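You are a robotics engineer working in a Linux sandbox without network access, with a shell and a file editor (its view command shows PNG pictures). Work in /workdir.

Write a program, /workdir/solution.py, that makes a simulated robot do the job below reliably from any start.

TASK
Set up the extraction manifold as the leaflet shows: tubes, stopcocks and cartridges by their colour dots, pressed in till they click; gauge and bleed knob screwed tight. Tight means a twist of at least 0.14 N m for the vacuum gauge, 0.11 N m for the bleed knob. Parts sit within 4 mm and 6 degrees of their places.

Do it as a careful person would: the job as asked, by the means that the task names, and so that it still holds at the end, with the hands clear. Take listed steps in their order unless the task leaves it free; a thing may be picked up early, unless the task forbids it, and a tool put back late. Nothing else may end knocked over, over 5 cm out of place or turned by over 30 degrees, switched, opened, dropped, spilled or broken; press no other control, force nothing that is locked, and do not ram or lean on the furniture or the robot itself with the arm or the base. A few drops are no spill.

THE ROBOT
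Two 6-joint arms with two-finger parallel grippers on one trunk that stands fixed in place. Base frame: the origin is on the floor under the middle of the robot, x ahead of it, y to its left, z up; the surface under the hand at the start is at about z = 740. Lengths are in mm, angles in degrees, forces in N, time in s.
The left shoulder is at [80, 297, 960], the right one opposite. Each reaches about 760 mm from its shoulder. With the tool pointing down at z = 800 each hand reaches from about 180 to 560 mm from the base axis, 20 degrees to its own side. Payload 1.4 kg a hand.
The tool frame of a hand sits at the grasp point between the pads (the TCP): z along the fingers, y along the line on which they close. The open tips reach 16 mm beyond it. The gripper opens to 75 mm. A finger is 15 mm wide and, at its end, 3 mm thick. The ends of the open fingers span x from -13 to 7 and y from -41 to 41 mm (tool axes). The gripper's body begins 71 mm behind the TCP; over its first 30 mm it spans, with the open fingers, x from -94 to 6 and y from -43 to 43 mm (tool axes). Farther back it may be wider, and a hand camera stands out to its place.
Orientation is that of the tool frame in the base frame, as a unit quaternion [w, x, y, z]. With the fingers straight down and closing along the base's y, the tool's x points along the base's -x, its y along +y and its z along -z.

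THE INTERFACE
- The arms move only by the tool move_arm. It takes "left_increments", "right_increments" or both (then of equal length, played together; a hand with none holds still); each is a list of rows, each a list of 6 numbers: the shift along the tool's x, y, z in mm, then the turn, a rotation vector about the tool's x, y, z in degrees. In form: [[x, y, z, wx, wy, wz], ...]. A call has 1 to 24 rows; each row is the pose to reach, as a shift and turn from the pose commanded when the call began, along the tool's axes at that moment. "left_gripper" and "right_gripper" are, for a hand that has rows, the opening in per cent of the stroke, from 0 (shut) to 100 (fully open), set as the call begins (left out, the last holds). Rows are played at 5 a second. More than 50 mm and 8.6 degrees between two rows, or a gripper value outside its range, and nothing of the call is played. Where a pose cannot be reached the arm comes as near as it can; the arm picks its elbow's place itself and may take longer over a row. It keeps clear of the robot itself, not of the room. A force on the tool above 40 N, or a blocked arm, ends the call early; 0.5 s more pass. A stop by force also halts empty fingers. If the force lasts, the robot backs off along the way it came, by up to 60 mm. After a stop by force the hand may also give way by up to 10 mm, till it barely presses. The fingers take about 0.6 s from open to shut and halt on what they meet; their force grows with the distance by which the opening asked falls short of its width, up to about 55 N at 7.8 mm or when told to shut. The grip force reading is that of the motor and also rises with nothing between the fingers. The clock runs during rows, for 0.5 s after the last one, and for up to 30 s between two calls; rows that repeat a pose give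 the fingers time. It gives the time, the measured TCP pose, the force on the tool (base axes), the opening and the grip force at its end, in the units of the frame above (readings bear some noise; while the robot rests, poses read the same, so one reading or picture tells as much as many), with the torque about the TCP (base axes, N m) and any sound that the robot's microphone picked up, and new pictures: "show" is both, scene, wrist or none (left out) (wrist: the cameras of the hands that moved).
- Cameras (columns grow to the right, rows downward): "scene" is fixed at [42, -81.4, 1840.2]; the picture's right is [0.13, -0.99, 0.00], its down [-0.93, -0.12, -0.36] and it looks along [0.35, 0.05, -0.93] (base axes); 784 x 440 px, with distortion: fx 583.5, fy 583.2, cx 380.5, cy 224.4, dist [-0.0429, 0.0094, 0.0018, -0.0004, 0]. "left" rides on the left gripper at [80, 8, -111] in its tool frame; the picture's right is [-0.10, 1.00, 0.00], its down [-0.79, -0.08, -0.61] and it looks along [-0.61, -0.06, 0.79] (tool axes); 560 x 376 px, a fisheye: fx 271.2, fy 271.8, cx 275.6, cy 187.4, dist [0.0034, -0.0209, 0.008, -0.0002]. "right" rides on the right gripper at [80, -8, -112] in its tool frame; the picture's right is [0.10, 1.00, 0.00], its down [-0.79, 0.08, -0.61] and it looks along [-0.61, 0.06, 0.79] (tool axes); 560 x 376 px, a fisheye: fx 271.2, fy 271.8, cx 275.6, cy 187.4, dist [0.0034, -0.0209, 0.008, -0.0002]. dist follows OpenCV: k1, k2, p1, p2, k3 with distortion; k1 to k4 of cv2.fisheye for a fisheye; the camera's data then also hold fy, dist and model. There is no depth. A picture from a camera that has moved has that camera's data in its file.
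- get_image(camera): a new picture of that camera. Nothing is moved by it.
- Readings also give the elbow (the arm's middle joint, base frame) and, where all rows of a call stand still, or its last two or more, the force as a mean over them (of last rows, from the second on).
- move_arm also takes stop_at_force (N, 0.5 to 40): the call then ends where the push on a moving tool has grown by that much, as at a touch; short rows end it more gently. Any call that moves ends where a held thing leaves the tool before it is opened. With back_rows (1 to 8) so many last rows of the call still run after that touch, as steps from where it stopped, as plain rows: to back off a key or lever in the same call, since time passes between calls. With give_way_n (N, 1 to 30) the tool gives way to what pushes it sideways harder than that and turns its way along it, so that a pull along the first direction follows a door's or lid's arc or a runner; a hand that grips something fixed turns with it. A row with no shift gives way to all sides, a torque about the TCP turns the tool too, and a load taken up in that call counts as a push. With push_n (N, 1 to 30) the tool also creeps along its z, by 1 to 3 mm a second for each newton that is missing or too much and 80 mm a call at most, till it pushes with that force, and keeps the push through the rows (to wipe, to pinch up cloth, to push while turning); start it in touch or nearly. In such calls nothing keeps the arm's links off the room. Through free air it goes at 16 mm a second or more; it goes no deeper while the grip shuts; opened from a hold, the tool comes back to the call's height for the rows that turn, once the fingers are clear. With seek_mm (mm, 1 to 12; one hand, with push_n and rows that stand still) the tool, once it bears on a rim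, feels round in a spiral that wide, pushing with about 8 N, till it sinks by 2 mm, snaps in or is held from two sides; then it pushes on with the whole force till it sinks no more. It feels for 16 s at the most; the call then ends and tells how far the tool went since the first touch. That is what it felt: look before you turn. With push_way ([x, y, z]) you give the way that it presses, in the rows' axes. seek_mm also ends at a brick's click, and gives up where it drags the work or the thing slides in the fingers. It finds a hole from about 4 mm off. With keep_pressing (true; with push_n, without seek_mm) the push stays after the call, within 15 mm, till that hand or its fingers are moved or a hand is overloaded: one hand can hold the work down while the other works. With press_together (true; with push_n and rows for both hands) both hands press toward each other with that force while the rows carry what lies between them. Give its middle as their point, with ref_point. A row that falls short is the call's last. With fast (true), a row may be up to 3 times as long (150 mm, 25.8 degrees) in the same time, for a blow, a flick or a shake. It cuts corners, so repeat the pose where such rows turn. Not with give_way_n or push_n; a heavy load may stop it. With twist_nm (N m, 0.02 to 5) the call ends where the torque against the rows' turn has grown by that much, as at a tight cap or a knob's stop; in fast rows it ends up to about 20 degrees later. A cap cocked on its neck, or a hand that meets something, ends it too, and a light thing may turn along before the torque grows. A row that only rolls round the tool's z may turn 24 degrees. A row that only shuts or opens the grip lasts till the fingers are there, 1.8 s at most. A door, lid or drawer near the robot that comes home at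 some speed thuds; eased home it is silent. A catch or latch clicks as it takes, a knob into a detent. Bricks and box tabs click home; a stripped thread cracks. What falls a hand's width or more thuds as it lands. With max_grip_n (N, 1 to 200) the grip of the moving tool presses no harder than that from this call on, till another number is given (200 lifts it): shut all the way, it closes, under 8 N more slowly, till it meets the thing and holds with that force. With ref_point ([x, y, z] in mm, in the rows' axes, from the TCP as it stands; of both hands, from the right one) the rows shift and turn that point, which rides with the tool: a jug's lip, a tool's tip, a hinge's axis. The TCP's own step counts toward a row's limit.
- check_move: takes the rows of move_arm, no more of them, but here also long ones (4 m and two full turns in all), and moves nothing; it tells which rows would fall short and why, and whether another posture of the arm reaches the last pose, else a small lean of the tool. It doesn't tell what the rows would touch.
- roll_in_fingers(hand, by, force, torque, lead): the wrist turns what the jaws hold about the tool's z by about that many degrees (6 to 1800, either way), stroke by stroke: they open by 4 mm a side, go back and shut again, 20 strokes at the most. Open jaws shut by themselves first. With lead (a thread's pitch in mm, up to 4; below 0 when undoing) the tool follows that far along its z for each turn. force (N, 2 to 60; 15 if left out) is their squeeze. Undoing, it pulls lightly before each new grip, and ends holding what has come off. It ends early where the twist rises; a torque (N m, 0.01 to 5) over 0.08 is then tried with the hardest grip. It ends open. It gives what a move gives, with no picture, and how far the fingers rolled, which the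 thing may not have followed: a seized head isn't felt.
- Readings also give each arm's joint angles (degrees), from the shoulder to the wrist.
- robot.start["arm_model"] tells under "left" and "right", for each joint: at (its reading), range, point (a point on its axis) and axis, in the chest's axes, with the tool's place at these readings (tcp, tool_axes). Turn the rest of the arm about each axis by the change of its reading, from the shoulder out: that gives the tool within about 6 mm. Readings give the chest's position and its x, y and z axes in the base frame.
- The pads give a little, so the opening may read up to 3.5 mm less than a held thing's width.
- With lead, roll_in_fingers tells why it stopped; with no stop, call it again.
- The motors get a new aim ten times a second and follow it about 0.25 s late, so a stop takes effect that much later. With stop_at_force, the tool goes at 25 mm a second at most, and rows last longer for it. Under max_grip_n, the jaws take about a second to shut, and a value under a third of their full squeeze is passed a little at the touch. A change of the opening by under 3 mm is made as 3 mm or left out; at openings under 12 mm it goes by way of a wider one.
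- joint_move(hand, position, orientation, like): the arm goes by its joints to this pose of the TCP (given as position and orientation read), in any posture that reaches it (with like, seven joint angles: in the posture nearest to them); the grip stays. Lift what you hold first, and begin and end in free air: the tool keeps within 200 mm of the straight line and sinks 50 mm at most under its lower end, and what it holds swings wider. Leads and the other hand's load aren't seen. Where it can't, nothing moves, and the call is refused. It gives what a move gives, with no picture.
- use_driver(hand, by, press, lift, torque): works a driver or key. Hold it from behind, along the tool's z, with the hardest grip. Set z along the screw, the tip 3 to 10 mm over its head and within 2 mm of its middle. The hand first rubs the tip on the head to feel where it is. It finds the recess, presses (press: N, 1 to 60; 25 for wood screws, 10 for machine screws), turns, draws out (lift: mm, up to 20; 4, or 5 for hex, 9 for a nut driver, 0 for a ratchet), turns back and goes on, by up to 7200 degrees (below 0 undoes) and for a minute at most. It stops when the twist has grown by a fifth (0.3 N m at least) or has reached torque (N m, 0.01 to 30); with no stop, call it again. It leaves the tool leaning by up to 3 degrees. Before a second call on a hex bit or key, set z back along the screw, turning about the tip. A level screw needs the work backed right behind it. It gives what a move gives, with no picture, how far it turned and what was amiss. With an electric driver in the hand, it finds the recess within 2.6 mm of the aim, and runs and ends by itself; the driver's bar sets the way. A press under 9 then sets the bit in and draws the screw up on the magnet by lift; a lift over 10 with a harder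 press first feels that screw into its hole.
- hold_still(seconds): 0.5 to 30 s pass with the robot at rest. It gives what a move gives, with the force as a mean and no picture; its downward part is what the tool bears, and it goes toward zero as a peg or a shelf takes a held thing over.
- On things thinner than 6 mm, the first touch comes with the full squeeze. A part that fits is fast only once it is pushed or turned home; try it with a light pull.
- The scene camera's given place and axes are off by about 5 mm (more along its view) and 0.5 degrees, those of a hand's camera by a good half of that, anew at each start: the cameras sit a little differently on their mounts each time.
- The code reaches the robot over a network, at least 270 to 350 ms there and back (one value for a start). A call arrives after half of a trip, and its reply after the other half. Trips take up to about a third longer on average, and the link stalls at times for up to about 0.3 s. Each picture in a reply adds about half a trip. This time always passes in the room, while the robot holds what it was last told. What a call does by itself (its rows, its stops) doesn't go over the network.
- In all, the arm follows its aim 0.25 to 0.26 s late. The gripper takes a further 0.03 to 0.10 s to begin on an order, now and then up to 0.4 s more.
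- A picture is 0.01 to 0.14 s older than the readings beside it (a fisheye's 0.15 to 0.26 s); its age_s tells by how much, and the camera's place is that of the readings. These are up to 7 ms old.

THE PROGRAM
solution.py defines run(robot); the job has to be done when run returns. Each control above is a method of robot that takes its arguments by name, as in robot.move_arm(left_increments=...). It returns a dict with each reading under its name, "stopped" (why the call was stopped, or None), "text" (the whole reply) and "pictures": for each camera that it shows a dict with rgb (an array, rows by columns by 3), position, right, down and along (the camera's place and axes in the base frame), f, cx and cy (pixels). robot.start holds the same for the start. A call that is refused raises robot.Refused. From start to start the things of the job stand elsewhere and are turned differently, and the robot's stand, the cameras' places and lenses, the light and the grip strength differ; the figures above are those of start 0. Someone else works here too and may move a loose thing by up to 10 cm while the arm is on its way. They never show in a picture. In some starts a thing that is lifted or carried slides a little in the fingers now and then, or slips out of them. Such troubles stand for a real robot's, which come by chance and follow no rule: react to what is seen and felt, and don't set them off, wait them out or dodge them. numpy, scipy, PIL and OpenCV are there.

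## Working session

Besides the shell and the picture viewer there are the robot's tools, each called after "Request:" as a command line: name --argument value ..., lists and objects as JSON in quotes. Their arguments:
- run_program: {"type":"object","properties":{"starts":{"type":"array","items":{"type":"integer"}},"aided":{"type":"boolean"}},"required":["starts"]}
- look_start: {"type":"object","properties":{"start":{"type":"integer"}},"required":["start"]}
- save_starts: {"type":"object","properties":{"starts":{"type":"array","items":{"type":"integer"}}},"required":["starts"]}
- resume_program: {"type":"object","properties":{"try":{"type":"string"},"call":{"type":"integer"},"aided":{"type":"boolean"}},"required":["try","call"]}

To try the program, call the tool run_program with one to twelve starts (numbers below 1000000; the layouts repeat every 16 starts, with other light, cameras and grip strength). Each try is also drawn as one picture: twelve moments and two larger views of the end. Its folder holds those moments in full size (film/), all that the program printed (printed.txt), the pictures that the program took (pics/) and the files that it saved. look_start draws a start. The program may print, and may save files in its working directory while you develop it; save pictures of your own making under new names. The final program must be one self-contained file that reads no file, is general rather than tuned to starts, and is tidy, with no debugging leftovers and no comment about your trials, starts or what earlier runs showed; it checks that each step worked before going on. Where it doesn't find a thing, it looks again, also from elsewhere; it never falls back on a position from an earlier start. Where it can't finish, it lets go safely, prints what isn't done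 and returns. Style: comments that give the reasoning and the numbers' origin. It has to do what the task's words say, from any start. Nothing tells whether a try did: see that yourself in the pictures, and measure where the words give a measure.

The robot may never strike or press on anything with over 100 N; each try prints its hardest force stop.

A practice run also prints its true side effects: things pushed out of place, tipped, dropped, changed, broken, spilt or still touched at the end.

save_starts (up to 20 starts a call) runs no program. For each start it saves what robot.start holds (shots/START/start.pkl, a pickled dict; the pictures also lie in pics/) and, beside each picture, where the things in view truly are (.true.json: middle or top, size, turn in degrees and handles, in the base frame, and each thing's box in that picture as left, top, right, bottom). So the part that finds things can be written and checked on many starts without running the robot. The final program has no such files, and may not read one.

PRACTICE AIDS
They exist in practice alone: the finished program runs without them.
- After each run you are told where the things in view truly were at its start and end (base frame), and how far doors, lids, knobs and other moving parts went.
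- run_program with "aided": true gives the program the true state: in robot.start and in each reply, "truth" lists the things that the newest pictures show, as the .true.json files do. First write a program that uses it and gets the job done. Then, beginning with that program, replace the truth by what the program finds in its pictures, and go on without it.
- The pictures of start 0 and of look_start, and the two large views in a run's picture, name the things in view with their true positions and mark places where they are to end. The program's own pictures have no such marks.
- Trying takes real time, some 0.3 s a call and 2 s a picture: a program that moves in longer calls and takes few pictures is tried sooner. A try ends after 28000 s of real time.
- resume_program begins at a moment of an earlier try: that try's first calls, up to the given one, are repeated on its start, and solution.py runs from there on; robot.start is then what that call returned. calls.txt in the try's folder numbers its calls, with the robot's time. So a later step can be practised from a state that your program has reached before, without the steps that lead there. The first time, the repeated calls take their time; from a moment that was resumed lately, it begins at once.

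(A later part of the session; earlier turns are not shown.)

```bash
cd /workdir && wc -l src/*.py && cat src/a_base.py src/b_shapes.py src/b_things.py
```

```text
   95 src/a_base.py
  119 src/b_shapes.py
  147 src/b_things.py
  299 src/c_vision.py
  134 src/d_arm.py
   40 src/e_world.py
  220 src/f_plan.py
  189 src/g_belief.py
  229 src/h_scout.py
   48 src/i_hands.py
 1520 total
"""Sets up the extraction manifold with two arms.

Every thing has a model: edges that the cameras match, and solids that the hands keep clear of.
A hand's picture gives the true place of that hand among the things, so each grip and each
insertion is aimed from a picture taken just before it. Lengths are in mm, angles in degrees.
"""
import itertools

import cv2
import numpy as np
from scipy.optimize import linear_sum_assignment
from scipy.sparse.csgraph import dijkstra
from scipy.spatial.transform import Rotation

BENCH = 740.0
HANDS = ('left', 'right')
EX, EY, EZ = np.eye(3)


class Trouble(Exception):
    """A step that did not work out."""


# ---------------------------------------------------------------- poses

def turn(axis, angle):
    """Rotation matrix about the axis 0, 1 or 2. This and the next two also work on arrays."""
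    c, s = np.cos(np.radians(angle)), np.sin(np.radians(angle))
    i, j = (axis + 1) % 3, (axis + 2) % 3
    matrix = np.zeros(np.shape(angle) + (3, 3))
    matrix[..., axis, axis] = 1
    matrix[..., i, i] = matrix[..., j, j] = c
    matrix[..., i, j], matrix[..., j, i] = -s, s
    return matrix


def pose(place=(0, 0, 0), axes=np.eye(3)):
    matrix = np.zeros((np.shape(place)[:-1] or axes.shape[:-2]) + (4, 4))
    matrix[..., :3, :3], matrix[..., :3, 3], matrix[..., 3, 3] = axes, place, 1
    return matrix


def spun(axis, angle, place=(0, 0, 0)):
    return pose(place, turn(axis, angle))


def inverse(T):
    return pose(-T[:3, :3].T @ T[:3, 3], T[:3, :3].T)


def apply(T, points):
    return np.asarray(points, float) @ T[:3, :3].T + T[:3, 3]


def from_row(row):
    """Pose of a shift and a rotation vector, as in a row of move_arm."""
    return pose(row[:3], Rotation.from_rotvec(row[3:], degrees=True).as_matrix())


def to_row(T):
    return np.r_[T[:3, 3], Rotation.from_matrix(T[:3, :3]).as_rotvec(degrees=True)]


def nudged(T, row):
    """A pose shifted, and turned about its own origin, by a row in the base's axes."""
    return pose(T[:3, 3] + row[:3], from_row(row)[:3, :3] @ T[:3, :3])


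def apart(A, B):
    """Distance and angle between two poses."""
    row = to_row(inverse(A) @ B)
    return np.linalg.norm(row[:3]), np.linalg.norm(row[3:])


def unit(v):
    return v / (np.linalg.norm(v, axis=-1, keepdims=True) + 1e-12)


def heading(v):
    return np.degrees(np.arctan2(v[1], v[0]))


def angle_between(a, b):
    return np.degrees(np.arccos(np.clip(unit(a) @ unit(b), -1, 1)))


def raised(T, height):
    return pose((0, 0, height)) @ T


def tool_pose(place, azimuth, lean):
    """Fingers down, closing level, their tips swung forward by lean toward the azimuth."""
    return pose(place, turn(2, azimuth) @ turn(1, 180 - lean))


# ---------------------------------------------------------------- edges and solids

# An edge sample: its point, its direction, the way to its inner side, the change of colour on
# stepping inside, a face that must look at the camera, one that must not, how squarely the first
# must, and whether the change may as well be the other way (shiny metal, unknown background).
POINT, ALONG, INWARD, TINT, SHOWN, TURNED = (slice(k, k + 3) for k in range(0, 18, 3))
LEAST, EITHER = 18, 19
NONE = np.zeros(3)
LIGHT = np.ones(3) / 3
# Apart from LIGHT the tints sum to nothing, so they don't care how bright the background is.
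TINTS = {'red': (0.8, -0.4, -0.4), 'yellow': (0.45, 0.3, -0.75), 'green': (-0.7, 1, -0.3),
         'blue': (-0.5, -0.3, 0.8), 'purple': (0.2, -1, 0.8), 'grey': (-0.5, -0.35, -0.15),
         'orange': (0.7, -0.1, -0.6), 'teal': (-1, 0.6, 0.4), 'brass': (0.5, 0.2, -0.7)}


def samples(points, along, inward, tint, shown=EZ, turned=NONE, least=0.15):
    columns = [np.broadcast_to(np.array(v, float), np.shape(points))
               for v in (points, along, inward, tint, shown, turned)]
    return np.column_stack(columns + [np.full(len(points), least), np.zeros(len(points))])


def line(start, end, inward, tint, step=10, **faces):
    start, end = np.array(start, float), np.array(end, float)
    count = max(2, round(np.linalg.norm(end - start) / step))
    points = start + (end - start) * ((np.arange(count) + 0.5) / count)[:, None]
    return samples(points, unit(end - start), inward, tint, **faces)


def spokes(count, phase=0.0):
    angles = (np.arange(count) + phase) * 2 * np.pi / count
    return np.column_stack([np.cos(angles), np.sin(angles), 0 * angles])


def ring(centre, radius, tint, count=12, shown=EZ):
    """The outline of a flat dot or hole."""
    out = spokes(count)
    return samples(centre + radius * out, np.cross(EZ, out), -out, tint, shown)


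def frame(x, y, z, tint, centre=(0, 0), skyline=True, step=10):
    """The outline of a level rectangle; as a skyline, only where no side face shows beside it."""
    half, centre = np.array([x, y, 0.0]), np.array([*centre, z], float)
    return np.vstack([line(centre + half * (out - side), centre + half * (out + side), -out, tint, step,
                           turned=out * skyline) for out, side in ((EX, EY), (-EX, EY), (EY, EX), (-EY, EX))])


def skirt(x, y, z, tint, centre=(0, 0), sides=(EX, -EX, EY, -EY)):
    """The lower edges of a box's side faces."""
    half, centre = np.array([x, y, 0.0]), np.array([*centre, z], float)
    return np.vstack([line(centre + half * (out - np.cross(EZ, out)), centre + half * (out + np.cross(EZ, out)),
                           EZ, tint, shown=out) for out in sides])


def barrel(radius, low, high, tint, ends='bb', count=3):
    """A cylinder round z: its two flanks, and its ends as a band's border (b), free (f) or unseen."""
    out, edges = spokes(20), []
    for z, way in itertools.product(low + (high - low) * (np.arange(count) + 0.5) / count, (0.5, -0.5)):
        edges.append(samples(radius * out + z * EZ, EZ, -out, tint, spokes(20, way), spokes(20, -way), 0))
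    out = spokes(14 if radius < 9 else 26)
    for z, way, end in ((low, -EZ, ends[0]), (high, EZ, ends[1])):
        rim = radius * out + z * EZ, np.cross(EZ, out)
        if end in 'bf':
            edges.append(samples(*rim, -way, tint, out, way * (end == 'f'), 0.2))
        if end == 'f':
            edges.append(samples(*rim, -out, tint, way, out, 0))
    return np.vstack(edges)


def either(edges):
    edges[:, EITHER] = 1
    return edges


def moved(T, edges):
    edges = edges.copy()
    for part in (POINT, ALONG, INWARD, SHOWN, TURNED):
        edges[:, part] = edges[:, part] @ T[:3, :3].T
    edges[:, POINT] += T[:3, 3]
    return edges


def block(x, y, z, rounded=0.0):
    """A solid from its three ranges: its pose, half sizes and the radius of its upright edges."""
    ranges = np.array([x, y, z], float)
    return pose(ranges.mean(1)), np.ptp(ranges, axis=1) / 2, rounded


def rod(radius, low, high, x=0.0, y=0.0):
    return block((x - radius, x + radius), (y - radius, y + radius), (low, high), radius)


class Solids:
    """A set of placed solids that tells how far points are from it."""

    def __init__(self, solids):
        self.poses = np.array([s[0] for s in solids]).reshape(-1, 4, 4)
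        self.halves = np.array([s[1] for s in solids]).reshape(-1, 3)
        self.rounds = np.array([s[2] for s in solids])
        extent = np.einsum('mij,mj->mi', np.abs(self.poses[:, :3, :3]), self.halves)
        self.low, self.high = self.poses[:, :3, 3] - extent, self.poses[:, :3, 3] + extent

    def distance(self, points, within):
        """Distance of each point, below 0 inside; exact only up to `within`."""
        result = np.full(len(points), float(within))
        near = ((self.low < points.max(0) + within) & (self.high > points.min(0) - within)).all(1)
        for m in np.flatnonzero(near):
            close = np.flatnonzero(((points > self.low[m] - within) & (points < self.high[m] + within)).all(1))
            if len(close):
                over = np.abs((points[close] - self.poses[m, :3, 3]) @ self.poses[m, :3, :3]) - self.halves[m]
                a, b = over[:, 0] + self.rounds[m], over[:, 1] + self.rounds[m]
                a, b = outside(a, b) - self.rounds[m], over[:, 2]
                result[close] = np.minimum(result[close], outside(a, b))
        return result


def outside(a, b):
    return np.hypot(np.maximum(a, 0), np.maximum(b, 0)) + np.minimum(np.maximum(a, b), 0)


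# ---------------------------------------------------------------- the kit

# Frames: x runs from the red dot to the grey one, dots and levers face -y, z = 0 is the foot.
# The sizes were measured on the kit with the cameras.
COLOURS = ('red', 'yellow', 'green', 'blue', 'purple')
PORTS = dict(zip(COLOURS + ('grey',), 36 * (np.arange(6) - 2.5)))
TANK_FLOOR, TANK_RIM, BLOCK_TOP, RACK_TOP, LID_UNDER, LID_TOP, TRAY_TOP = 10, 122, 32, 60, 20, 42, 30
VALVE_HOLES = {'gauge': (-32, -93.3), 'knob': (32, -93.3)}
# Rows of the tray: their y, the height of a part's foot in them, and the radius of their holes.
TRAY_ROWS = {'tube': (48, 4, 8.8), 'cartridge': (0, 4, 8.8), 'stopcock': (-48, 22, 2.6)}
TRAY_X = 42 * (np.arange(6) - 2.5)
# The coloured band of a part: its radius, and the heights between which it lies.
BANDS = {'tube': (8.1, 78.2, 96), 'cartridge': (7.8, 44.4, 64), 'stopcock': (5.9, 26, 34.7)}


def tank_shape():
    teal, centre = np.array(TINTS['teal']), (0, -79.7)
    edges = [frame(118.3, 45.2, TANK_RIM, teal, skyline=False), frame(111, 38, TANK_RIM, -teal, skyline=False),
             frame(56.3, 34.6, BLOCK_TOP, LIGHT, centre, step=7), skirt(56.3, 34.6, 1, LIGHT, centre, (EX, -EX, -EY)),
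             ring((*VALVE_HOLES['gauge'], BLOCK_TOP), 6.5, -LIGHT), ring((*VALVE_HOLES['knob'], BLOCK_TOP), 4, -LIGHT)]
    glass = [block((-118.3, 118.3), y, (0, TANK_RIM)) for y in ((-45.2, -38), (38, 45.2))]
    glass += [block(x, (-45.2, 45.2), (0, TANK_RIM)) for x in ((-118.3, -111), (111, 118.3))]
    solids = [block((-56.3, 56.3), (-114.3, -45), (0, BLOCK_TOP)), block((56, 86), (-85, -74), (10, 22))]
    return edges, solids, glass


def rack_shape():
    edges = [frame(109, 36.3, RACK_TOP, LIGHT), skirt(109, 36.3, 0, LIGHT, sides=(EX, -EX))]
    for colour, x in PORTS.items():
        edges += [ring((x, -24.2, RACK_TOP), 6.7, TINTS[colour], 10), ring((x, 0, RACK_TOP), 8.5, -LIGHT, 10)]
    return edges, [block((-109, 109), (-36, 36), (0, RACK_TOP)), block((-3, 3), (-15, 15), (RACK_TOP, 108))], []


def lid_shape():
    edges = [frame(122, 48, 30, LIGHT), skirt(122, 48, LID_UNDER, LIGHT), frame(109, 12.2, LID_TOP, (-0.6, -0.6, 1.3))]
    for colour, x in PORTS.items():
        edges += [ring((x, -29.2, 30), 7.6, TINTS[colour], 10), ring((x, 0, LID_TOP), 2.8, -LIGHT, 8)]
    solids = [block((-122, 122), (-48, 48), (LID_UNDER, 30)), block((-109, 109), (-12, 12), (30, LID_TOP))]
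    return edges, solids, [block((-109, 109), (-36, 36), (0, LID_UNDER))]


def tray_shape():
    return [frame(128, 70, TRAY_TOP, LIGHT, skyline=False)], [block((-128, 128), (-70, 70), (0, TRAY_TOP))], []


def stand_shape():
    edges = [frame(65, 28, 15, LIGHT, skyline=False, step=7), ring((-32, 0, 15), 7, -LIGHT), ring((32, 0, 15), 4.4, -LIGHT)]
    return edges, [block((-65, 65), (-28, 28), (0, 15))], []


def leaflet_shape():
    sheet = spun(0, 60, (0, 0, 3))
    edges = [line((-211, 0, 0), (211, 0, 0), EY, LIGHT)]
    edges += [line((x, 0, 0), (x, 150, 0), -np.sign(x) * EX, LIGHT) for x in (-211, 211)]
    board = block((-211, 211), (0, 350), (-30, 0))
    return [moved(sheet, np.vstack(edges))], [(sheet @ board[0], *board[1:]), block((-211, 211), (0, 160), (0, 6))], []


def tube_shape(colour=None):
    edges = [barrel(8.1, 40, 100, LIGHT, '-f'), barrel(8.1, 8, 40, LIGHT, '--')]
    if colour:
        edges.append(barrel(*BANDS['tube'], TINTS[colour]))
    return edges, [], [rod(8, 0, 100)]


def cartridge_shape(colour=None):
    edges = [barrel(10.5, 72.5, 74, LIGHT, '-f', 1), barrel(7.7, 11, 44, LIGHT, '--', 5), barrel(2, 0, 8, LIGHT, 'f-', 2)]
    if colour:
        edges.append(barrel(*BANDS['cartridge'], TINTS[colour]))
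    return edges, [rod(7.8, 9, 73), rod(10.5, 72.5, 74), rod(2, 0, 9)], []


def stopcock_shape(colour=None):
    edges = [ring((0, 0, 35), 2.7, -LIGHT, 8)]
    if colour:
        tint, faces = TINTS[colour], dict(step=4, shown=-EY, least=-0.3)
        edges += [barrel(*BANDS['stopcock'], tint, 'bf', 2), line((0, -15, 10), (0, -10, 10), EZ, tint, 4, least=-1)]
        edges += [line((x, y, 11), (x, y, 24), -x * EX, tint, **faces) for x, y in ((-1.5, -14), (1.5, -14))]
    return edges, [rod(6, 8, 35), rod(2, 0, 8), block((-3.5, 3.5), (-15, 0), (10, 25))], []


def plug_shape():
    return [ring((0, 0, 26), 5.7, LIGHT), barrel(5.7, 8, 25, -LIGHT, 'b-', 2)], [rod(5.7, 8, 26), rod(2, 0, 8)], []


def gauge_shape():
    edges = [ring((0, 0, 39.6), 20.7, LIGHT, 28), either(barrel(21, 18, 39.6, LIGHT, 'ff')),
             barrel(6, 0, 10, TINTS['brass'], 'f-', 2), barrel(8, 10, 18, TINTS['brass'], '-b', 2)]
    return edges, [rod(21, 18, 40), rod(9, 10, 18), rod(6, 0, 10)], []


def knob_shape():
    edges = [barrel(13, 14, 28, TINTS['orange'], 'ff'), barrel(3.8, 0, 6, TINTS['brass'], 'f-', 1),
             ring((0, 0, 13.5), 6, (-1, 0.7, 0.3), 14, -EZ)]
    return edges, [rod(13, 14, 28), rod(3.6, 0, 14)], []


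SHAPES = dict(tank=tank_shape, rack=rack_shape, lid=lid_shape, tray=tray_shape, stand=stand_shape,
              leaflet=leaflet_shape, tube=tube_shape, cartridge=cartridge_shape, stopcock=stopcock_shape,
              plug=plug_shape, gauge=gauge_shape, knob=knob_shape)


def on_side(radius, middle, slant=0.0):
    return spun(1, 90 - slant, (0, 0, radius)) @ pose((0, 0, -middle))


# The ways in which a thing can rest on the bench; those not named only stand.
RESTS = {'gauge': [pose(), on_side(21, 29), spun(1, 180, (0, 0, 40))],
         'knob': [pose(), on_side(13, 21), spun(1, 180, (0, 0, 28))],
         'cartridge': [on_side(9.1, 41, 2.5)], 'tube': [on_side(8, 50)],
         'stopcock': [on_side(6, 21) @ spun(2, roll) for roll in (-15, -90, -165)], 'plug': [on_side(5.7, 17)]}


class Thing:
    """A part of the kit and what is known of it."""

    def __init__(self, kind, colour=None):
        self.kind = kind
        self.pose = None
        self.seat = None
        self.holder = None
        self.done = False
        self.paint(colour)

    def paint(self, colour):
        self.colour = colour
        self.name = f'{colour} {self.kind}' if colour else self.kind
        edges, self.opaque, self.clear = SHAPES[self.kind](*[colour] * (self.kind in TRAY_ROWS))
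        self.edges = np.vstack(edges)

    def solids(self, at=None, clear=True):
        at = self.pose if at is None else at
        return [(at @ T, half, rounded) for T, half, rounded in self.opaque + self.clear * clear]

    def marks(self):
        """Points of the thing by whose colour it can be picked out of a picture."""
        if self.kind in ('rack', 'lid'):
            y, z = (-24.2, RACK_TOP) if self.kind == 'rack' else (-29.2, 30)
            return [((PORTS[colour], y, z), colour) for colour in ('red', 'green', 'purple')]
        if self.kind in BANDS:
            return [((0, 0, np.mean(BANDS[self.kind][1:])), self.colour)]
        return dict(tank=[((0, -41.6, TANK_RIM), 'teal'), ((0, 41.6, TANK_RIM), 'teal')],
                    tray=[((105, 20, TRAY_TOP), 'pale')], stand=[((0, 0, 15), 'pale')],
                    leaflet=[((0, 5, 12), 'pale')], plug=[((0, 0, 17), 'pale')],
                    gauge=[((0, 0, 39), 'pale'), ((0, 0, 8), 'yellow')], knob=[((0, 0, 21), 'orange')])[self.kind]
```

```bash
cd /workdir && cat src/c_vision.py src/d_arm.py src/e_world.py
```

```text
# ---------------------------------------------------------------- pictures

# The middle and half width of each hue, and its least saturation; the bench is a dull blue.
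HUES = {'red': (0, 12, 0.3), 'orange': (22, 11, 0.45), 'yellow': (47, 13, 0.33), 'green': (137, 24, 0.25),
        'teal': (182, 17, 0.2), 'blue': (228, 11, 0.45), 'purple': (269, 20, 0.25)}


class Picture:
    """One picture with its lens; `place` is the camera's pose as the robot gives it."""

    def __init__(self, data):
        self.rgb = np.asarray(data['rgb'])
        self.size = np.array(self.rgb.shape[1::-1])
        self.focal = np.array([data['f'], data['fy']])
        self.centre = np.array([data['cx'], data['cy']])
        self.dist = list(data['dist'])
        self.fisheye = data['model'] == 'fisheye'
        axes = np.column_stack([data['right'], data['down'], data['along']])
        self.place = pose(data['position'], Rotation.from_matrix(axes).as_matrix())
        image = self.rgb.astype(np.float32)
        self.sharp = cv2.GaussianBlur(image, (0, 0), 0.7)
        soft = cv2.GaussianBlur(image, (0, 0), 1.5 if self.fisheye else 1.1)
        self.slopes = np.dstack(np.gradient(soft, axis=(1, 0))).reshape(-1, 6)
        self.hsv = cv2.cvtColor(self.sharp / 255, cv2.COLOR_RGB2HSV).reshape(-1, 3)
        self.hidden = np.zeros(self.rgb.shape[:2], np.uint8)

    def bend(self, flat):
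        """The lens law of OpenCV, on angles (fisheye) or tangents."""
        k, r2 = self.dist, (flat ** 2).sum(-1, keepdims=True)
        if self.fisheye:
            return flat * (1 + r2 * (k[0] + r2 * (k[1] + r2 * (k[2] + r2 * k[3]))))
        p = np.array([k[3], k[2]])
        r2 = np.minimum(r2, 2)
        radial = 1 + r2 * (k[0] + r2 * (k[1] + r2 * k[4]))
        return flat * (radial + 2 * (flat @ p)[..., None]) + r2 * p

    def project(self, points):
        """Pixels of points given in the camera's frame."""
        side, depth = points[..., :2], points[..., 2:]
        if self.fisheye:
            off = np.linalg.norm(side, axis=-1, keepdims=True) + 1e-9
            flat = side / off * np.minimum(np.arctan2(off, depth), 1.4)
        else:
            flat = side / np.maximum(depth, 1)
        return self.bend(flat) * self.focal + self.centre

    def rays(self, pixels):
        bent = (np.asarray(pixels, float) - self.centre) / self.focal
        flat = bent.copy()
        for _ in range(8):
            flat += bent - self.bend(flat)
        off = np.linalg.norm(flat, axis=-1, keepdims=True) + 1e-9
        angle = off if self.fisheye else np.arctan(off)
        return np.concatenate([flat / off * np.sin(angle), np.cos(angle)], -1)

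    def cells(self, pixels):
        whole = np.clip(np.rint(pixels).astype(np.int32), 0, self.size - 1)
        return whole[..., 1] * self.size[0] + whole[..., 0]

    def shows(self, points, between=False):
        """Which of these points lie in the picture, in the lens's field and not behind the hand."""
        pixels = self.project(points)
        return (((pixels > 4) & (pixels < self.size - 5)).all(-1) & (unit(points)[..., 2] > 0.5)
                & (self.hidden.ravel()[self.cells(pixels)] <= between))

    def hide(self, points, front=False):
        """Rule out what a convex body covers; only a front part hides what is between the pads."""
        pixels = np.rint(self.project(points[unit(points)[:, 2] > 0.2])).astype(np.int32)
        if len(pixels) > 2:
            hull = cv2.convexHull(pixels)
            cv2.fillConvexPoly(self.hidden, hull, 1 + front)
            cv2.polylines(self.hidden, [hull], True, 1 + front, 1 if front else 7)

    def is_colour(self, pixels, colour):
        """Whether these pixels have the colour; 'pale' is anything well brighter than most of them."""
        hue, depth, value = self.hsv[self.cells(pixels)].T
        if colour == 'pale':
            return value > 1.3 * np.percentile(value, 35)
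        middle, width, least = HUES[colour]
        return (np.abs((hue - middle + 180) % 360 - 180) < width) & (depth > least) & (value > 0.2)

    def normals(self, view, edges):
        """Pixels of the edges, and the direction across each that points to its inner side."""
        pixels = self.project(apply(view, edges[:, POINT]))
        along = unit(self.project(apply(view, edges[:, POINT] + edges[:, ALONG] / 2)) - pixels)
        inward = self.project(apply(view, edges[:, POINT] + edges[:, INWARD] / 2)) - pixels
        across = along[:, ::-1] * [-1, 1]
        return pixels, across * np.where((across * inward).sum(1) < 0, -1, 1)[:, None]

    def agreement(self, pixels, across, edges):
        """-1 to 1: whether the picture changes at these pixels as each edge says it should."""
        weights = (across[:, :, None] * edges[:, None, TINT]).reshape(-1, 6).astype(np.float32)
        return saturated(np.einsum('...k,...k', self.slopes[self.cells(pixels)], weights), edges, 4)

    def find_edges(self, pixels, across, edges, reach):
        """The step nearest to each pixel, across its edge, and whether there is one at all."""
        steps = np.arange(-reach - 1, reach + 1.1, 0.5)
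        profile = 0
        for side in (-1, 0, 1):
            at = (pixels + side * across[:, ::-1] * [-1, 1])[:, None] + across[:, None] * steps[:, None]
            profile = profile + cv2.remap(self.sharp, at.astype(np.float32), None, cv2.INTER_CUBIC,
                                          borderMode=cv2.BORDER_REPLICATE) / 3
        profile = (profile * edges[:, None, TINT]).sum(2)
        slope = profile[:, 2:] - profile[:, :-2]
        slope = np.where(edges[:, EITHER, None], np.abs(slope), slope)
        before, here, after = slope[:, :-2], slope[:, 1:-1], slope[:, 2:]
        peaks = np.where((here >= before) & (here > after) & (here > 3), here, 0)
        best = np.arange(len(pixels)), (peaks * np.exp(-0.5 * (steps[2:-2] / reach) ** 2)).argmax(1)
        bow = np.minimum(before[best] - 2 * here[best] + after[best], -1e-6)
        offset = steps[2:-2][best[1]] + np.clip((before[best] - after[best]) / bow, -1, 1) / 4
        return pixels + across * offset[:, None], peaks[best] > 0


def saturated(change, edges, knee):
    """A change of colour as a vote, so that one strong stray edge counts no more than a right one."""
    vote = change / (np.abs(change) + knee)
    return np.where(edges[:, EITHER], np.abs(vote) - 0.2, vote)


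def facing(edges, eye):
    """Which edges can be seen from a point given in their own frame."""
    sight = unit(eye - edges[:, POINT])
    return (((sight * edges[:, SHOWN]).sum(-1) > edges[:, LEAST])
            & ((sight * edges[:, TURNED]).sum(-1) <= 0))


def screened(points, eye, screens, depth=0.8, first=3.0):
    """Whether the line of sight to each point runs through a solid, by more than the depth."""
    steps = np.r_[first, np.arange(6, 40, 4), np.arange(40, 130, 7), np.arange(130, 420, 25)]
    probes = points[:, None] + unit(eye - points)[:, None] * steps[:, None]
    return screens.distance(probes.reshape(-1, 3), 3).reshape(len(points), -1).min(1) < -depth


class Fit:
    """Least-squares fit of the camera's pose and of things' poses to the edges in one picture.

    The unknowns are rows (shift and turn), each with a prior spread: one for the frame that
    carries the camera, and one for each thing. Things in the camera's own hand move with it.
    """

    def __init__(self, picture, carrier, mount, spread):
        self.picture, self.mount = picture, mount
        self.priors, self.spreads = [carrier], [np.array(spread, float)]
        self.rows = np.zeros((1, 6))
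        self.items = []
        self.covariance = np.eye(6)

    def pose(self, k):
        return self.priors[k] @ from_row(self.change(k))

    def camera(self):
        return self.pose(0) @ self.mount

    def change(self, k):
        return self.rows[k] * self.spreads[k]

    def view(self, k):
        return inverse(self.mount if self.items[k - 1]['held'] else self.camera()) @ self.pose(k)

    def linearise(self, k, points):
        """Pixels of a thing's points, and how they move with each unknown (in its spreads)."""
        view = self.view(k)
        seen = apply(view, points)
        pixels = self.picture.project(seen)
        lens = np.stack([self.picture.project(seen + 0.01 * e) - pixels for e in np.eye(3)], -1) * 100

        def moves(frame, local):
            shift = lens @ frame[:3, :3]
            return np.concatenate([shift, np.radians(np.cross(local[:, None], shift))], -1)

        slopes = np.zeros((len(points), 2, len(self.rows), 6))
        slopes[:, :, k] = moves(view, points) * self.spreads[k]
        if not self.items[k - 1]['held']:
            slopes[:, :, 0] = -moves(inverse(self.mount), apply(self.mount, seen)) * self.spreads[0]
        return pixels, slopes.reshape(len(points), 2, -1)

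    def visible(self, k):
        item, view = self.items[k - 1], self.view(k)
        edges = item['edges']
        edges = edges[facing(edges, inverse(view)[:3, 3])]
        between = np.abs(apply(self.pose(k), edges[:, POINT])[:, 1]) < item['gap'] / 2 + 1.5
        edges = edges[self.picture.shows(apply(view, edges[:, POINT]), between & item['held'])]
        if item['screens'] is not None and len(edges):
            # The screens were placed round the thing's expected pose, so the test is made there.
            at = self.priors[0] @ self.priors[k] if item['held'] else self.priors[k]
            edges = edges[~screened(apply(at, edges[:, POINT]), apply(at, inverse(view)[:3, 3]), item['screens'])]
        return edges

    def solve(self, tolerance):
        for _ in range(3):
            normal, right = np.eye(self.rows.size), -self.rows.ravel()
            for k, item in enumerate(self.items, 1):
                points, found, across = item['matches']
                if len(points):
                    pixels, slopes = self.linearise(k, points)
                    slopes = np.einsum('ni,nij->nj', across, slopes)
                    item['misses'] = ((found - pixels) * across).sum(1)
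                    # Neighbouring samples of an edge share their errors, hence a whole pixel each.
                    weights = 1 / (1 + (item['misses'] / tolerance) ** 2) / max(1.0, tolerance) ** 2
                    # Glare makes a whole thing look about 0.4 px larger or smaller; that is solved for too.
                    swell, total = weights @ slopes, weights.sum() + 1 / 0.4 ** 2
                    normal = normal + slopes.T @ (slopes * weights[:, None]) - np.outer(swell, swell) / total
                    right = right + slopes.T @ (weights * item['misses']) - swell * (weights @ item['misses']) / total
            self.covariance = np.linalg.inv(normal)
            self.rows = self.rows + (self.covariance @ right).reshape(-1, 6)

    def search(self, k):
        """Try the ways in which the thing may lie off in the picture, on a grid about 3 px fine."""
        edges = self.visible(k)
        edges = edges[::len(edges) // 110 + 1]
        pixels, slopes = self.linearise(k, edges[:, POINT])
        across = self.picture.normals(self.view(k), edges)[1]
        root = np.linalg.cholesky(self.covariance)
        _, sizes, ways = np.linalg.svd(slopes.reshape(2 * len(edges), -1) @ root, full_matrices=False)
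        sizes = sizes[:5] / np.sqrt(len(edges))
        step = 2.5 if self.picture.fisheye else 1.5
        while np.prod(2 * (2.7 * sizes // step) + 1) > 25000:
            step *= 1.1
        grid = np.stack(np.meshgrid(*[np.arange(-(2.7 * s // step), 2.7 * s // step + 1) * step / (s + 1e-9)
                                      for s in sizes]), -1).reshape(-1, len(sizes))
        grid = grid[(grid ** 2).sum(1) < 11]
        changes = grid @ ways[:len(sizes)] @ root.T
        tried = pixels + (changes @ slopes.reshape(2 * len(edges), -1).T).reshape(len(grid), -1, 2)
        scores = self.picture.agreement(tried, across, edges).mean(1) - 0.006 * (grid ** 2).sum(1)
        self.rows = self.rows + changes[scores.argmax()].reshape(-1, 6)

    def add(self, edges, prior, spread, held=False, screens=None, least=0.5, gap=0.0):
        """Match one more thing. Gives its number, or None if too few of its edges are found."""
        before = self.rows, self.covariance
        item = dict(edges=edges, held=held, gap=gap, screens=screens, share=0.0, count=0)
        self.items.append(item)
        self.priors.append(prior)
        self.spreads.append(np.array(spread, float) + 1e-3)
        self.rows = np.vstack([self.rows, np.zeros(6)])
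        self.covariance = np.eye(self.rows.size)
        self.covariance[:-6, :-6] = before[1]
        k = len(self.items)
        if len(self.visible(k)) >= 10:
            self.search(k)
            for reach in (5, 3.5, 2.5, 2) if self.picture.fisheye else (3, 2, 1.5):
                shown = self.visible(k)
                if len(shown) < 10:
                    item['share'] = 0.0
                    break
                pixels, across = self.picture.normals(self.view(k), shown)
                found, there = self.picture.find_edges(pixels, across, shown, reach)
                item['matches'], item['misses'] = (shown[there, POINT], found[there], across[there]), np.zeros(0)
                self.solve(reach / 4)
                item['count'] = int((np.abs(item['misses']) < (1.0 if self.picture.fisheye else 0.6)).sum())
                item['share'] = item['count'] / len(shown)
        self.last = item
        if item['share'] >= least and item['count'] >= 8:
            return k
        for kept in (self.items, self.priors, self.spreads):
            kept.pop()
        self.rows, self.covariance = before
        return None


def candidates(picture, camera, edges, marks, rest, area, screens, headings):
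    """The likeliest few placings of a thing that rests in this way somewhere in the area.

    Each spot of the right colour is tried as one of the thing's marks, at each of the headings.
    """
    view, eye = inverse(camera), camera[:3, 3]
    edges, image, found = moved(rest, edges), picture.sharp.reshape(-1, 3), []
    for point, colour in marks:
        point = apply(rest, point)
        spots = np.stack(np.meshgrid(np.arange(*area[0], 4.0), np.arange(*area[1], 4.0), BENCH + point[2]), -1)
        spots = spots[np.linalg.norm(spots - eye, axis=-1) < 600]
        spots = spots[picture.shows(apply(view, spots))]
        if len(spots):
            spots = spots[picture.is_colour(picture.project(apply(view, spots)), colour)]
        if len(spots) * len(headings) > 300000:
            spots = spots[(np.rint((spots[:, :2] - spots[0, :2]) / 4) % 2 == 0).all(1)]
        if len(spots):
            spots = spots[~screened(spots, eye, screens, -2, 0.1)]
        for angle in headings if len(spots) else ():
            axes = turn(2, angle)
            origins = spots - axes @ point
            # A few edges weed out most spots; all of them then rank the rest.
            for count, kept in ((16, 40), (90, 3)):
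                shown = edges[facing(edges, (eye - np.median(origins, 0)) @ axes)]
                some = shown[np.linspace(0, len(shown) - 1, min(count, len(shown))).astype(int)]
                steps = some[:, POINT] + np.array([3.0, -3.0])[:, None, None] * some[:, INWARD]
                seen = apply(view, origins)[:, None, None] + steps @ (view[:3, :3] @ axes).T
                colours = image[picture.cells(picture.project(seen.astype(np.float32)))]
                votes = saturated(((colours[:, 0] - colours[:, 1]) * some[:, TINT]).sum(-1), some, 15)
                scores = votes.sum(1) / max(len(some), 10)
                best = np.argsort(-scores)[:kept]
                origins, scores = origins[best], scores[best]
            found += [(score, pose(origin, axes)) for score, origin in zip(scores, origins)]
    chosen = []
    for score, T in sorted(found, key=lambda pair: -pair[0])[:60]:
        if score > 0.15 and len(chosen) < 3 and all(max(apart(T, other)) > 15 for other in chosen):
            chosen.append(T)
    return chosen


# ---------------------------------------------------------------- the arm and its shape

# Lengths and ranges as in robot.start['arm_model'], without the third joint, which is fixed.
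# The elbow and the wrist's yaw stop short of the postures in which they lose a direction, and the
# roll short of its end by what its reading may be off.
SIDE = {'left': -1.0, 'right': 1.0}
LIMITS = np.array([[-148, 173], [-88, 118], [28, 175], [-88, 88], [12, 168], [-115, 115.0]])
UPPER_ARM, FOREARM, WRIST, HAND, OFFSET = 264.0, (245.0, 60.0), 74.0, 166.3, 44.0
STROKE = 75.0
# How hard each joint pulls toward its aim, in N m a radian, from pressing on fixed things.
STIFFNESS = np.array([400, 400, 350, 10, 10, 10])


def shoulder(hand):
    return np.array([60, -300 * SIDE[hand], 960])


def links(hand, joints):
    """The frame after each joint, and the tool's."""
    side = SIDE[hand]
    return list(itertools.accumulate([
        spun(2, side * joints[0], shoulder(hand)), spun(1, joints[1], (20, 0, 0)),
        spun(1, joints[2] - 90, (0, 0, UPPER_ARM)), spun(1, joints[3], (FOREARM[0], 0, FOREARM[1])),
        spun(2, side * (90 - joints[4]), (WRIST, 0, 0)), spun(0, side * joints[5]),
        spun(1, 90, (HAND, 0, -OFFSET))], np.matmul))


def posture(hand, T):
    """Joint angles for one tool pose or many, elbow up. Out of reach, the elbow comes out straight."""
    side = SIDE[hand]
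    x, y, z = np.moveaxis(T[..., :3, 3] - HAND * T[..., :3, 2] - OFFSET * T[..., :3, 0] - shoulder(hand), -1, 0)
    swing = np.arctan2(y, x)
    axes = turn(2, -np.degrees(swing)) @ T[..., :3, :3]
    yaw = np.arcsin(np.clip(axes[..., 1, 2], -1, 1))
    pitch = np.arctan2(-axes[..., 2, 2], axes[..., 0, 2])
    roll = np.arctan2(axes[..., 1, 0], axes[..., 1, 1])
    out, up = np.hypot(x, y) - 20 - WRIST * np.cos(pitch), z + WRIST * np.sin(pitch)
    fore = np.hypot(*FOREARM)
    bend = np.arccos(np.clip((out ** 2 + up ** 2 - UPPER_ARM ** 2 - fore ** 2) / (2 * UPPER_ARM * fore), -1, 1))
    lift = np.arctan2(out, up) - np.arctan2(fore * np.sin(bend), UPPER_ARM + fore * np.cos(bend))
    elbow = bend + np.arctan2(*FOREARM[::-1])
    angles = side * swing, lift, elbow, pitch - lift - elbow + np.pi / 2, np.pi / 2 - side * yaw, side * roll
    return np.degrees(np.stack(angles, -1))


def leeway(joints):
    """How far each joint is from the nearer end of its range."""
    return np.minimum(joints - LIMITS[:, 0], LIMITS[:, 1] - joints)


def joint_slopes(hand, joints):
    """How the tool shifts and turns, in its own axes, for a degree of each joint."""
    frames = links(hand, joints)
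    axes = np.array([frame_[:3, k] for frame_, k in zip(frames, (2, 1, 1, 1, 2, 0))])
    axes[[0, 4, 5]] *= SIDE[hand] * np.array([[1], [-1], [1]])
    levers = frames[6][:3, 3] - np.array([frame_[:3, 3] for frame_ in frames[:6]])
    return np.hstack([np.radians(np.cross(axes, levers)) @ frames[6][:3, :3], axes @ frames[6][:3, :3]]).T


def straining(hand, T, force, point):
    """The aim at which a tool that is held at T pushes with a force, given in the base's axes, on a point."""
    joints = posture(hand, T)
    force = T[:3, :3].T @ force
    wrench = np.r_[np.degrees(force), np.cross(point, force)] / 1000
    return links(hand, joints + np.degrees(wrench @ joint_slopes(hand, joints) / STIFFNESS))[6]


def finger_points():
    """The skin of a finger from its pad at y = 0, as the other hand's camera showed it: a wedge."""
    points = []
    for z in (16, 13, 10, 6, 2, -2, -7, -12, -18, -24, -30, -36, -43, -50, -56, -62):
        far = np.interp(z, (-62, -47, 16), (-94, -58, -7))
        thick = np.interp(z, (-46, -35, -24, -4, 16), (26, 19, 13, 6.5, 2.7))
        xs = np.linspace(far, 7.5, int((7.5 - far) / (4 if z > -10 else 7)) + 2)
        points += [(x, y, z) for x in xs for y in (0, thick)]
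        points += [(x, y, z) for x in (far, 7.5) for y in np.arange(5, thick - 2, 6)]
    return np.array(points)


def finger_outline():
    """The open fingers' outline as their own camera sees it: slanted back, outer side, tip."""
    edges = []
    for side in (1, -1):
        for start, end, inward, step in (((-8.9, 37.35, 12), (-41.4, 37.35, -36), EY, 3),
                                         ((8.4, 38.7, 12), (8.5, 43.5, -15), -EY, 2.5),
                                         ((8.5, 43.5, -15), (8.7, 55.7, -45), -EY, 2.5),
                                         ((5.6, 38.1, 16), (5.6, 39.4, 16), -EX - EZ, 1)):
            mirror = np.array([1, side, 1])
            edges.append(line(mirror * start, mirror * end, mirror * inward, -LIGHT, step, least=-1))
    return np.vstack(edges)


def box_points(x, y, z, step):
    axes = [np.linspace(low, high, int((high - low) / step) + 2) for low, high in (x, y, z)]
    points = np.stack(np.meshgrid(*axes), -1).reshape(-1, 3)
    return points[((points == points.min(0)) | (points == points.max(0))).any(1)]


def balls(start, end, radius):
    count = int(np.linalg.norm(np.subtract(end, start)) / radius * 1.5) + 1
    return np.column_stack([np.linspace(start, end, count), np.full(count, radius)])


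FINGER = finger_points()
BODY = box_points((-94, 6), (-43, 43), (-92, -62), 11)


def skin(solids):
    """Points on the surface of these solids, as balls without a radius."""
    parts = []
    for T, half, rounded in solids:
        points = box_points(*zip(-half, half), 12 if half.max() > 60 else 7)
        if rounded:
            points[:, :2] *= rounded / np.maximum(np.hypot(*points[:, :2].T), rounded)[:, None]
        parts.append(apply(T, points))
    return np.pad(np.vstack(parts), ((0, 0), (0, 1)))


def hand_balls(hand, gap):
    """The hand as points with radii; these grow away from the tips, whose place is known best."""
    points = np.vstack([FINGER + (0, gap / 2, 0), FINGER * (1, -1, 1) - (0, gap / 2, 0), BODY])
    camera = np.array([84, -8 * SIDE[hand], -117])
    return np.vstack([np.column_stack([points, np.clip((6 - points[:, 2]) * 0.04, 0, 4)]),
                      balls((-OFFSET, 0, -110), (-OFFSET, 0, -180), 38), balls((-10, 0, -117), camera, 11),
                      balls(camera, camera, 26)])


def arm_balls(frames):
    """The wrist's motors and the forearm."""
    parts = [(frames[3], balls((10, 0, 0), (74, 0, 0), 42)), (frames[3], balls((68, 0, 40), (68, 0, 72), 42)),
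             (frames[2], balls((0, 0, 0), (60, 0, 60), 50)), (frames[2], balls((60, 0, 60), (245, 0, 60), 45))]
    return np.vstack([np.column_stack([apply(T, part[:, :3]), part[:, 3]]) for T, part in parts])


# ---------------------------------------------------------------- the bench

# Where things of this job can lie: within the arms' reach, short of the next bench's kit.
AREA = ((160, 900), (-740, 680))


class World:
    """All things, where they are believed to be."""

    def __init__(self):
        for kind in ('tank', 'rack', 'lid', 'leaflet', 'tray', 'stand', 'gauge', 'knob', 'plug'):
            setattr(self, kind, Thing(kind))
        self.parts = {kind: [Thing(kind) for _ in COLOURS] for kind in TRAY_ROWS}
        self.things = [self.tank, self.rack, self.lid, self.leaflet, self.tray, self.stand, self.gauge,
                       self.knob, self.plug] + sum(self.parts.values(), [])
        self.stocked = False

    def placed(self, without=()):
        return [t for t in self.things if t.pose is not None and t.holder is None and t not in without]

    def riders(self, thing):
        return [t for t in self.things if t.seat is thing]

    def put(self, thing, T):
        """Give a thing a new pose; what stands in it goes along."""
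        for rider in self.riders(thing) if thing.pose is not None else ():
            rider.pose = T @ inverse(thing.pose) @ rider.pose
        thing.pose = T

    def screens(self, without=(), more=()):
        return Solids([s for t in self.placed(without) for s in t.solids(clear=False)] + list(more))

    def edges(self, thing, without=()):
        """A thing's own edges, with those of the parts in it where these stand in plain view."""
        if thing is self.tray and not self.riders(thing):
            filled = [moved(pose((x, y, z)), Thing(kind).edges) for kind, (y, z, _) in TRAY_ROWS.items()
                      for x in TRAY_X[:5]]
            return np.vstack([thing.edges] + [edges[edges[:, 2] > 45] for edges in filled] * (not self.stocked))
        riders = [r for r in self.riders(thing) if r not in without and thing in (self.tray, self.lid)]
        return np.vstack([thing.edges] + [moved(inverse(thing.pose) @ r.pose, r.edges) for r in riders])
```

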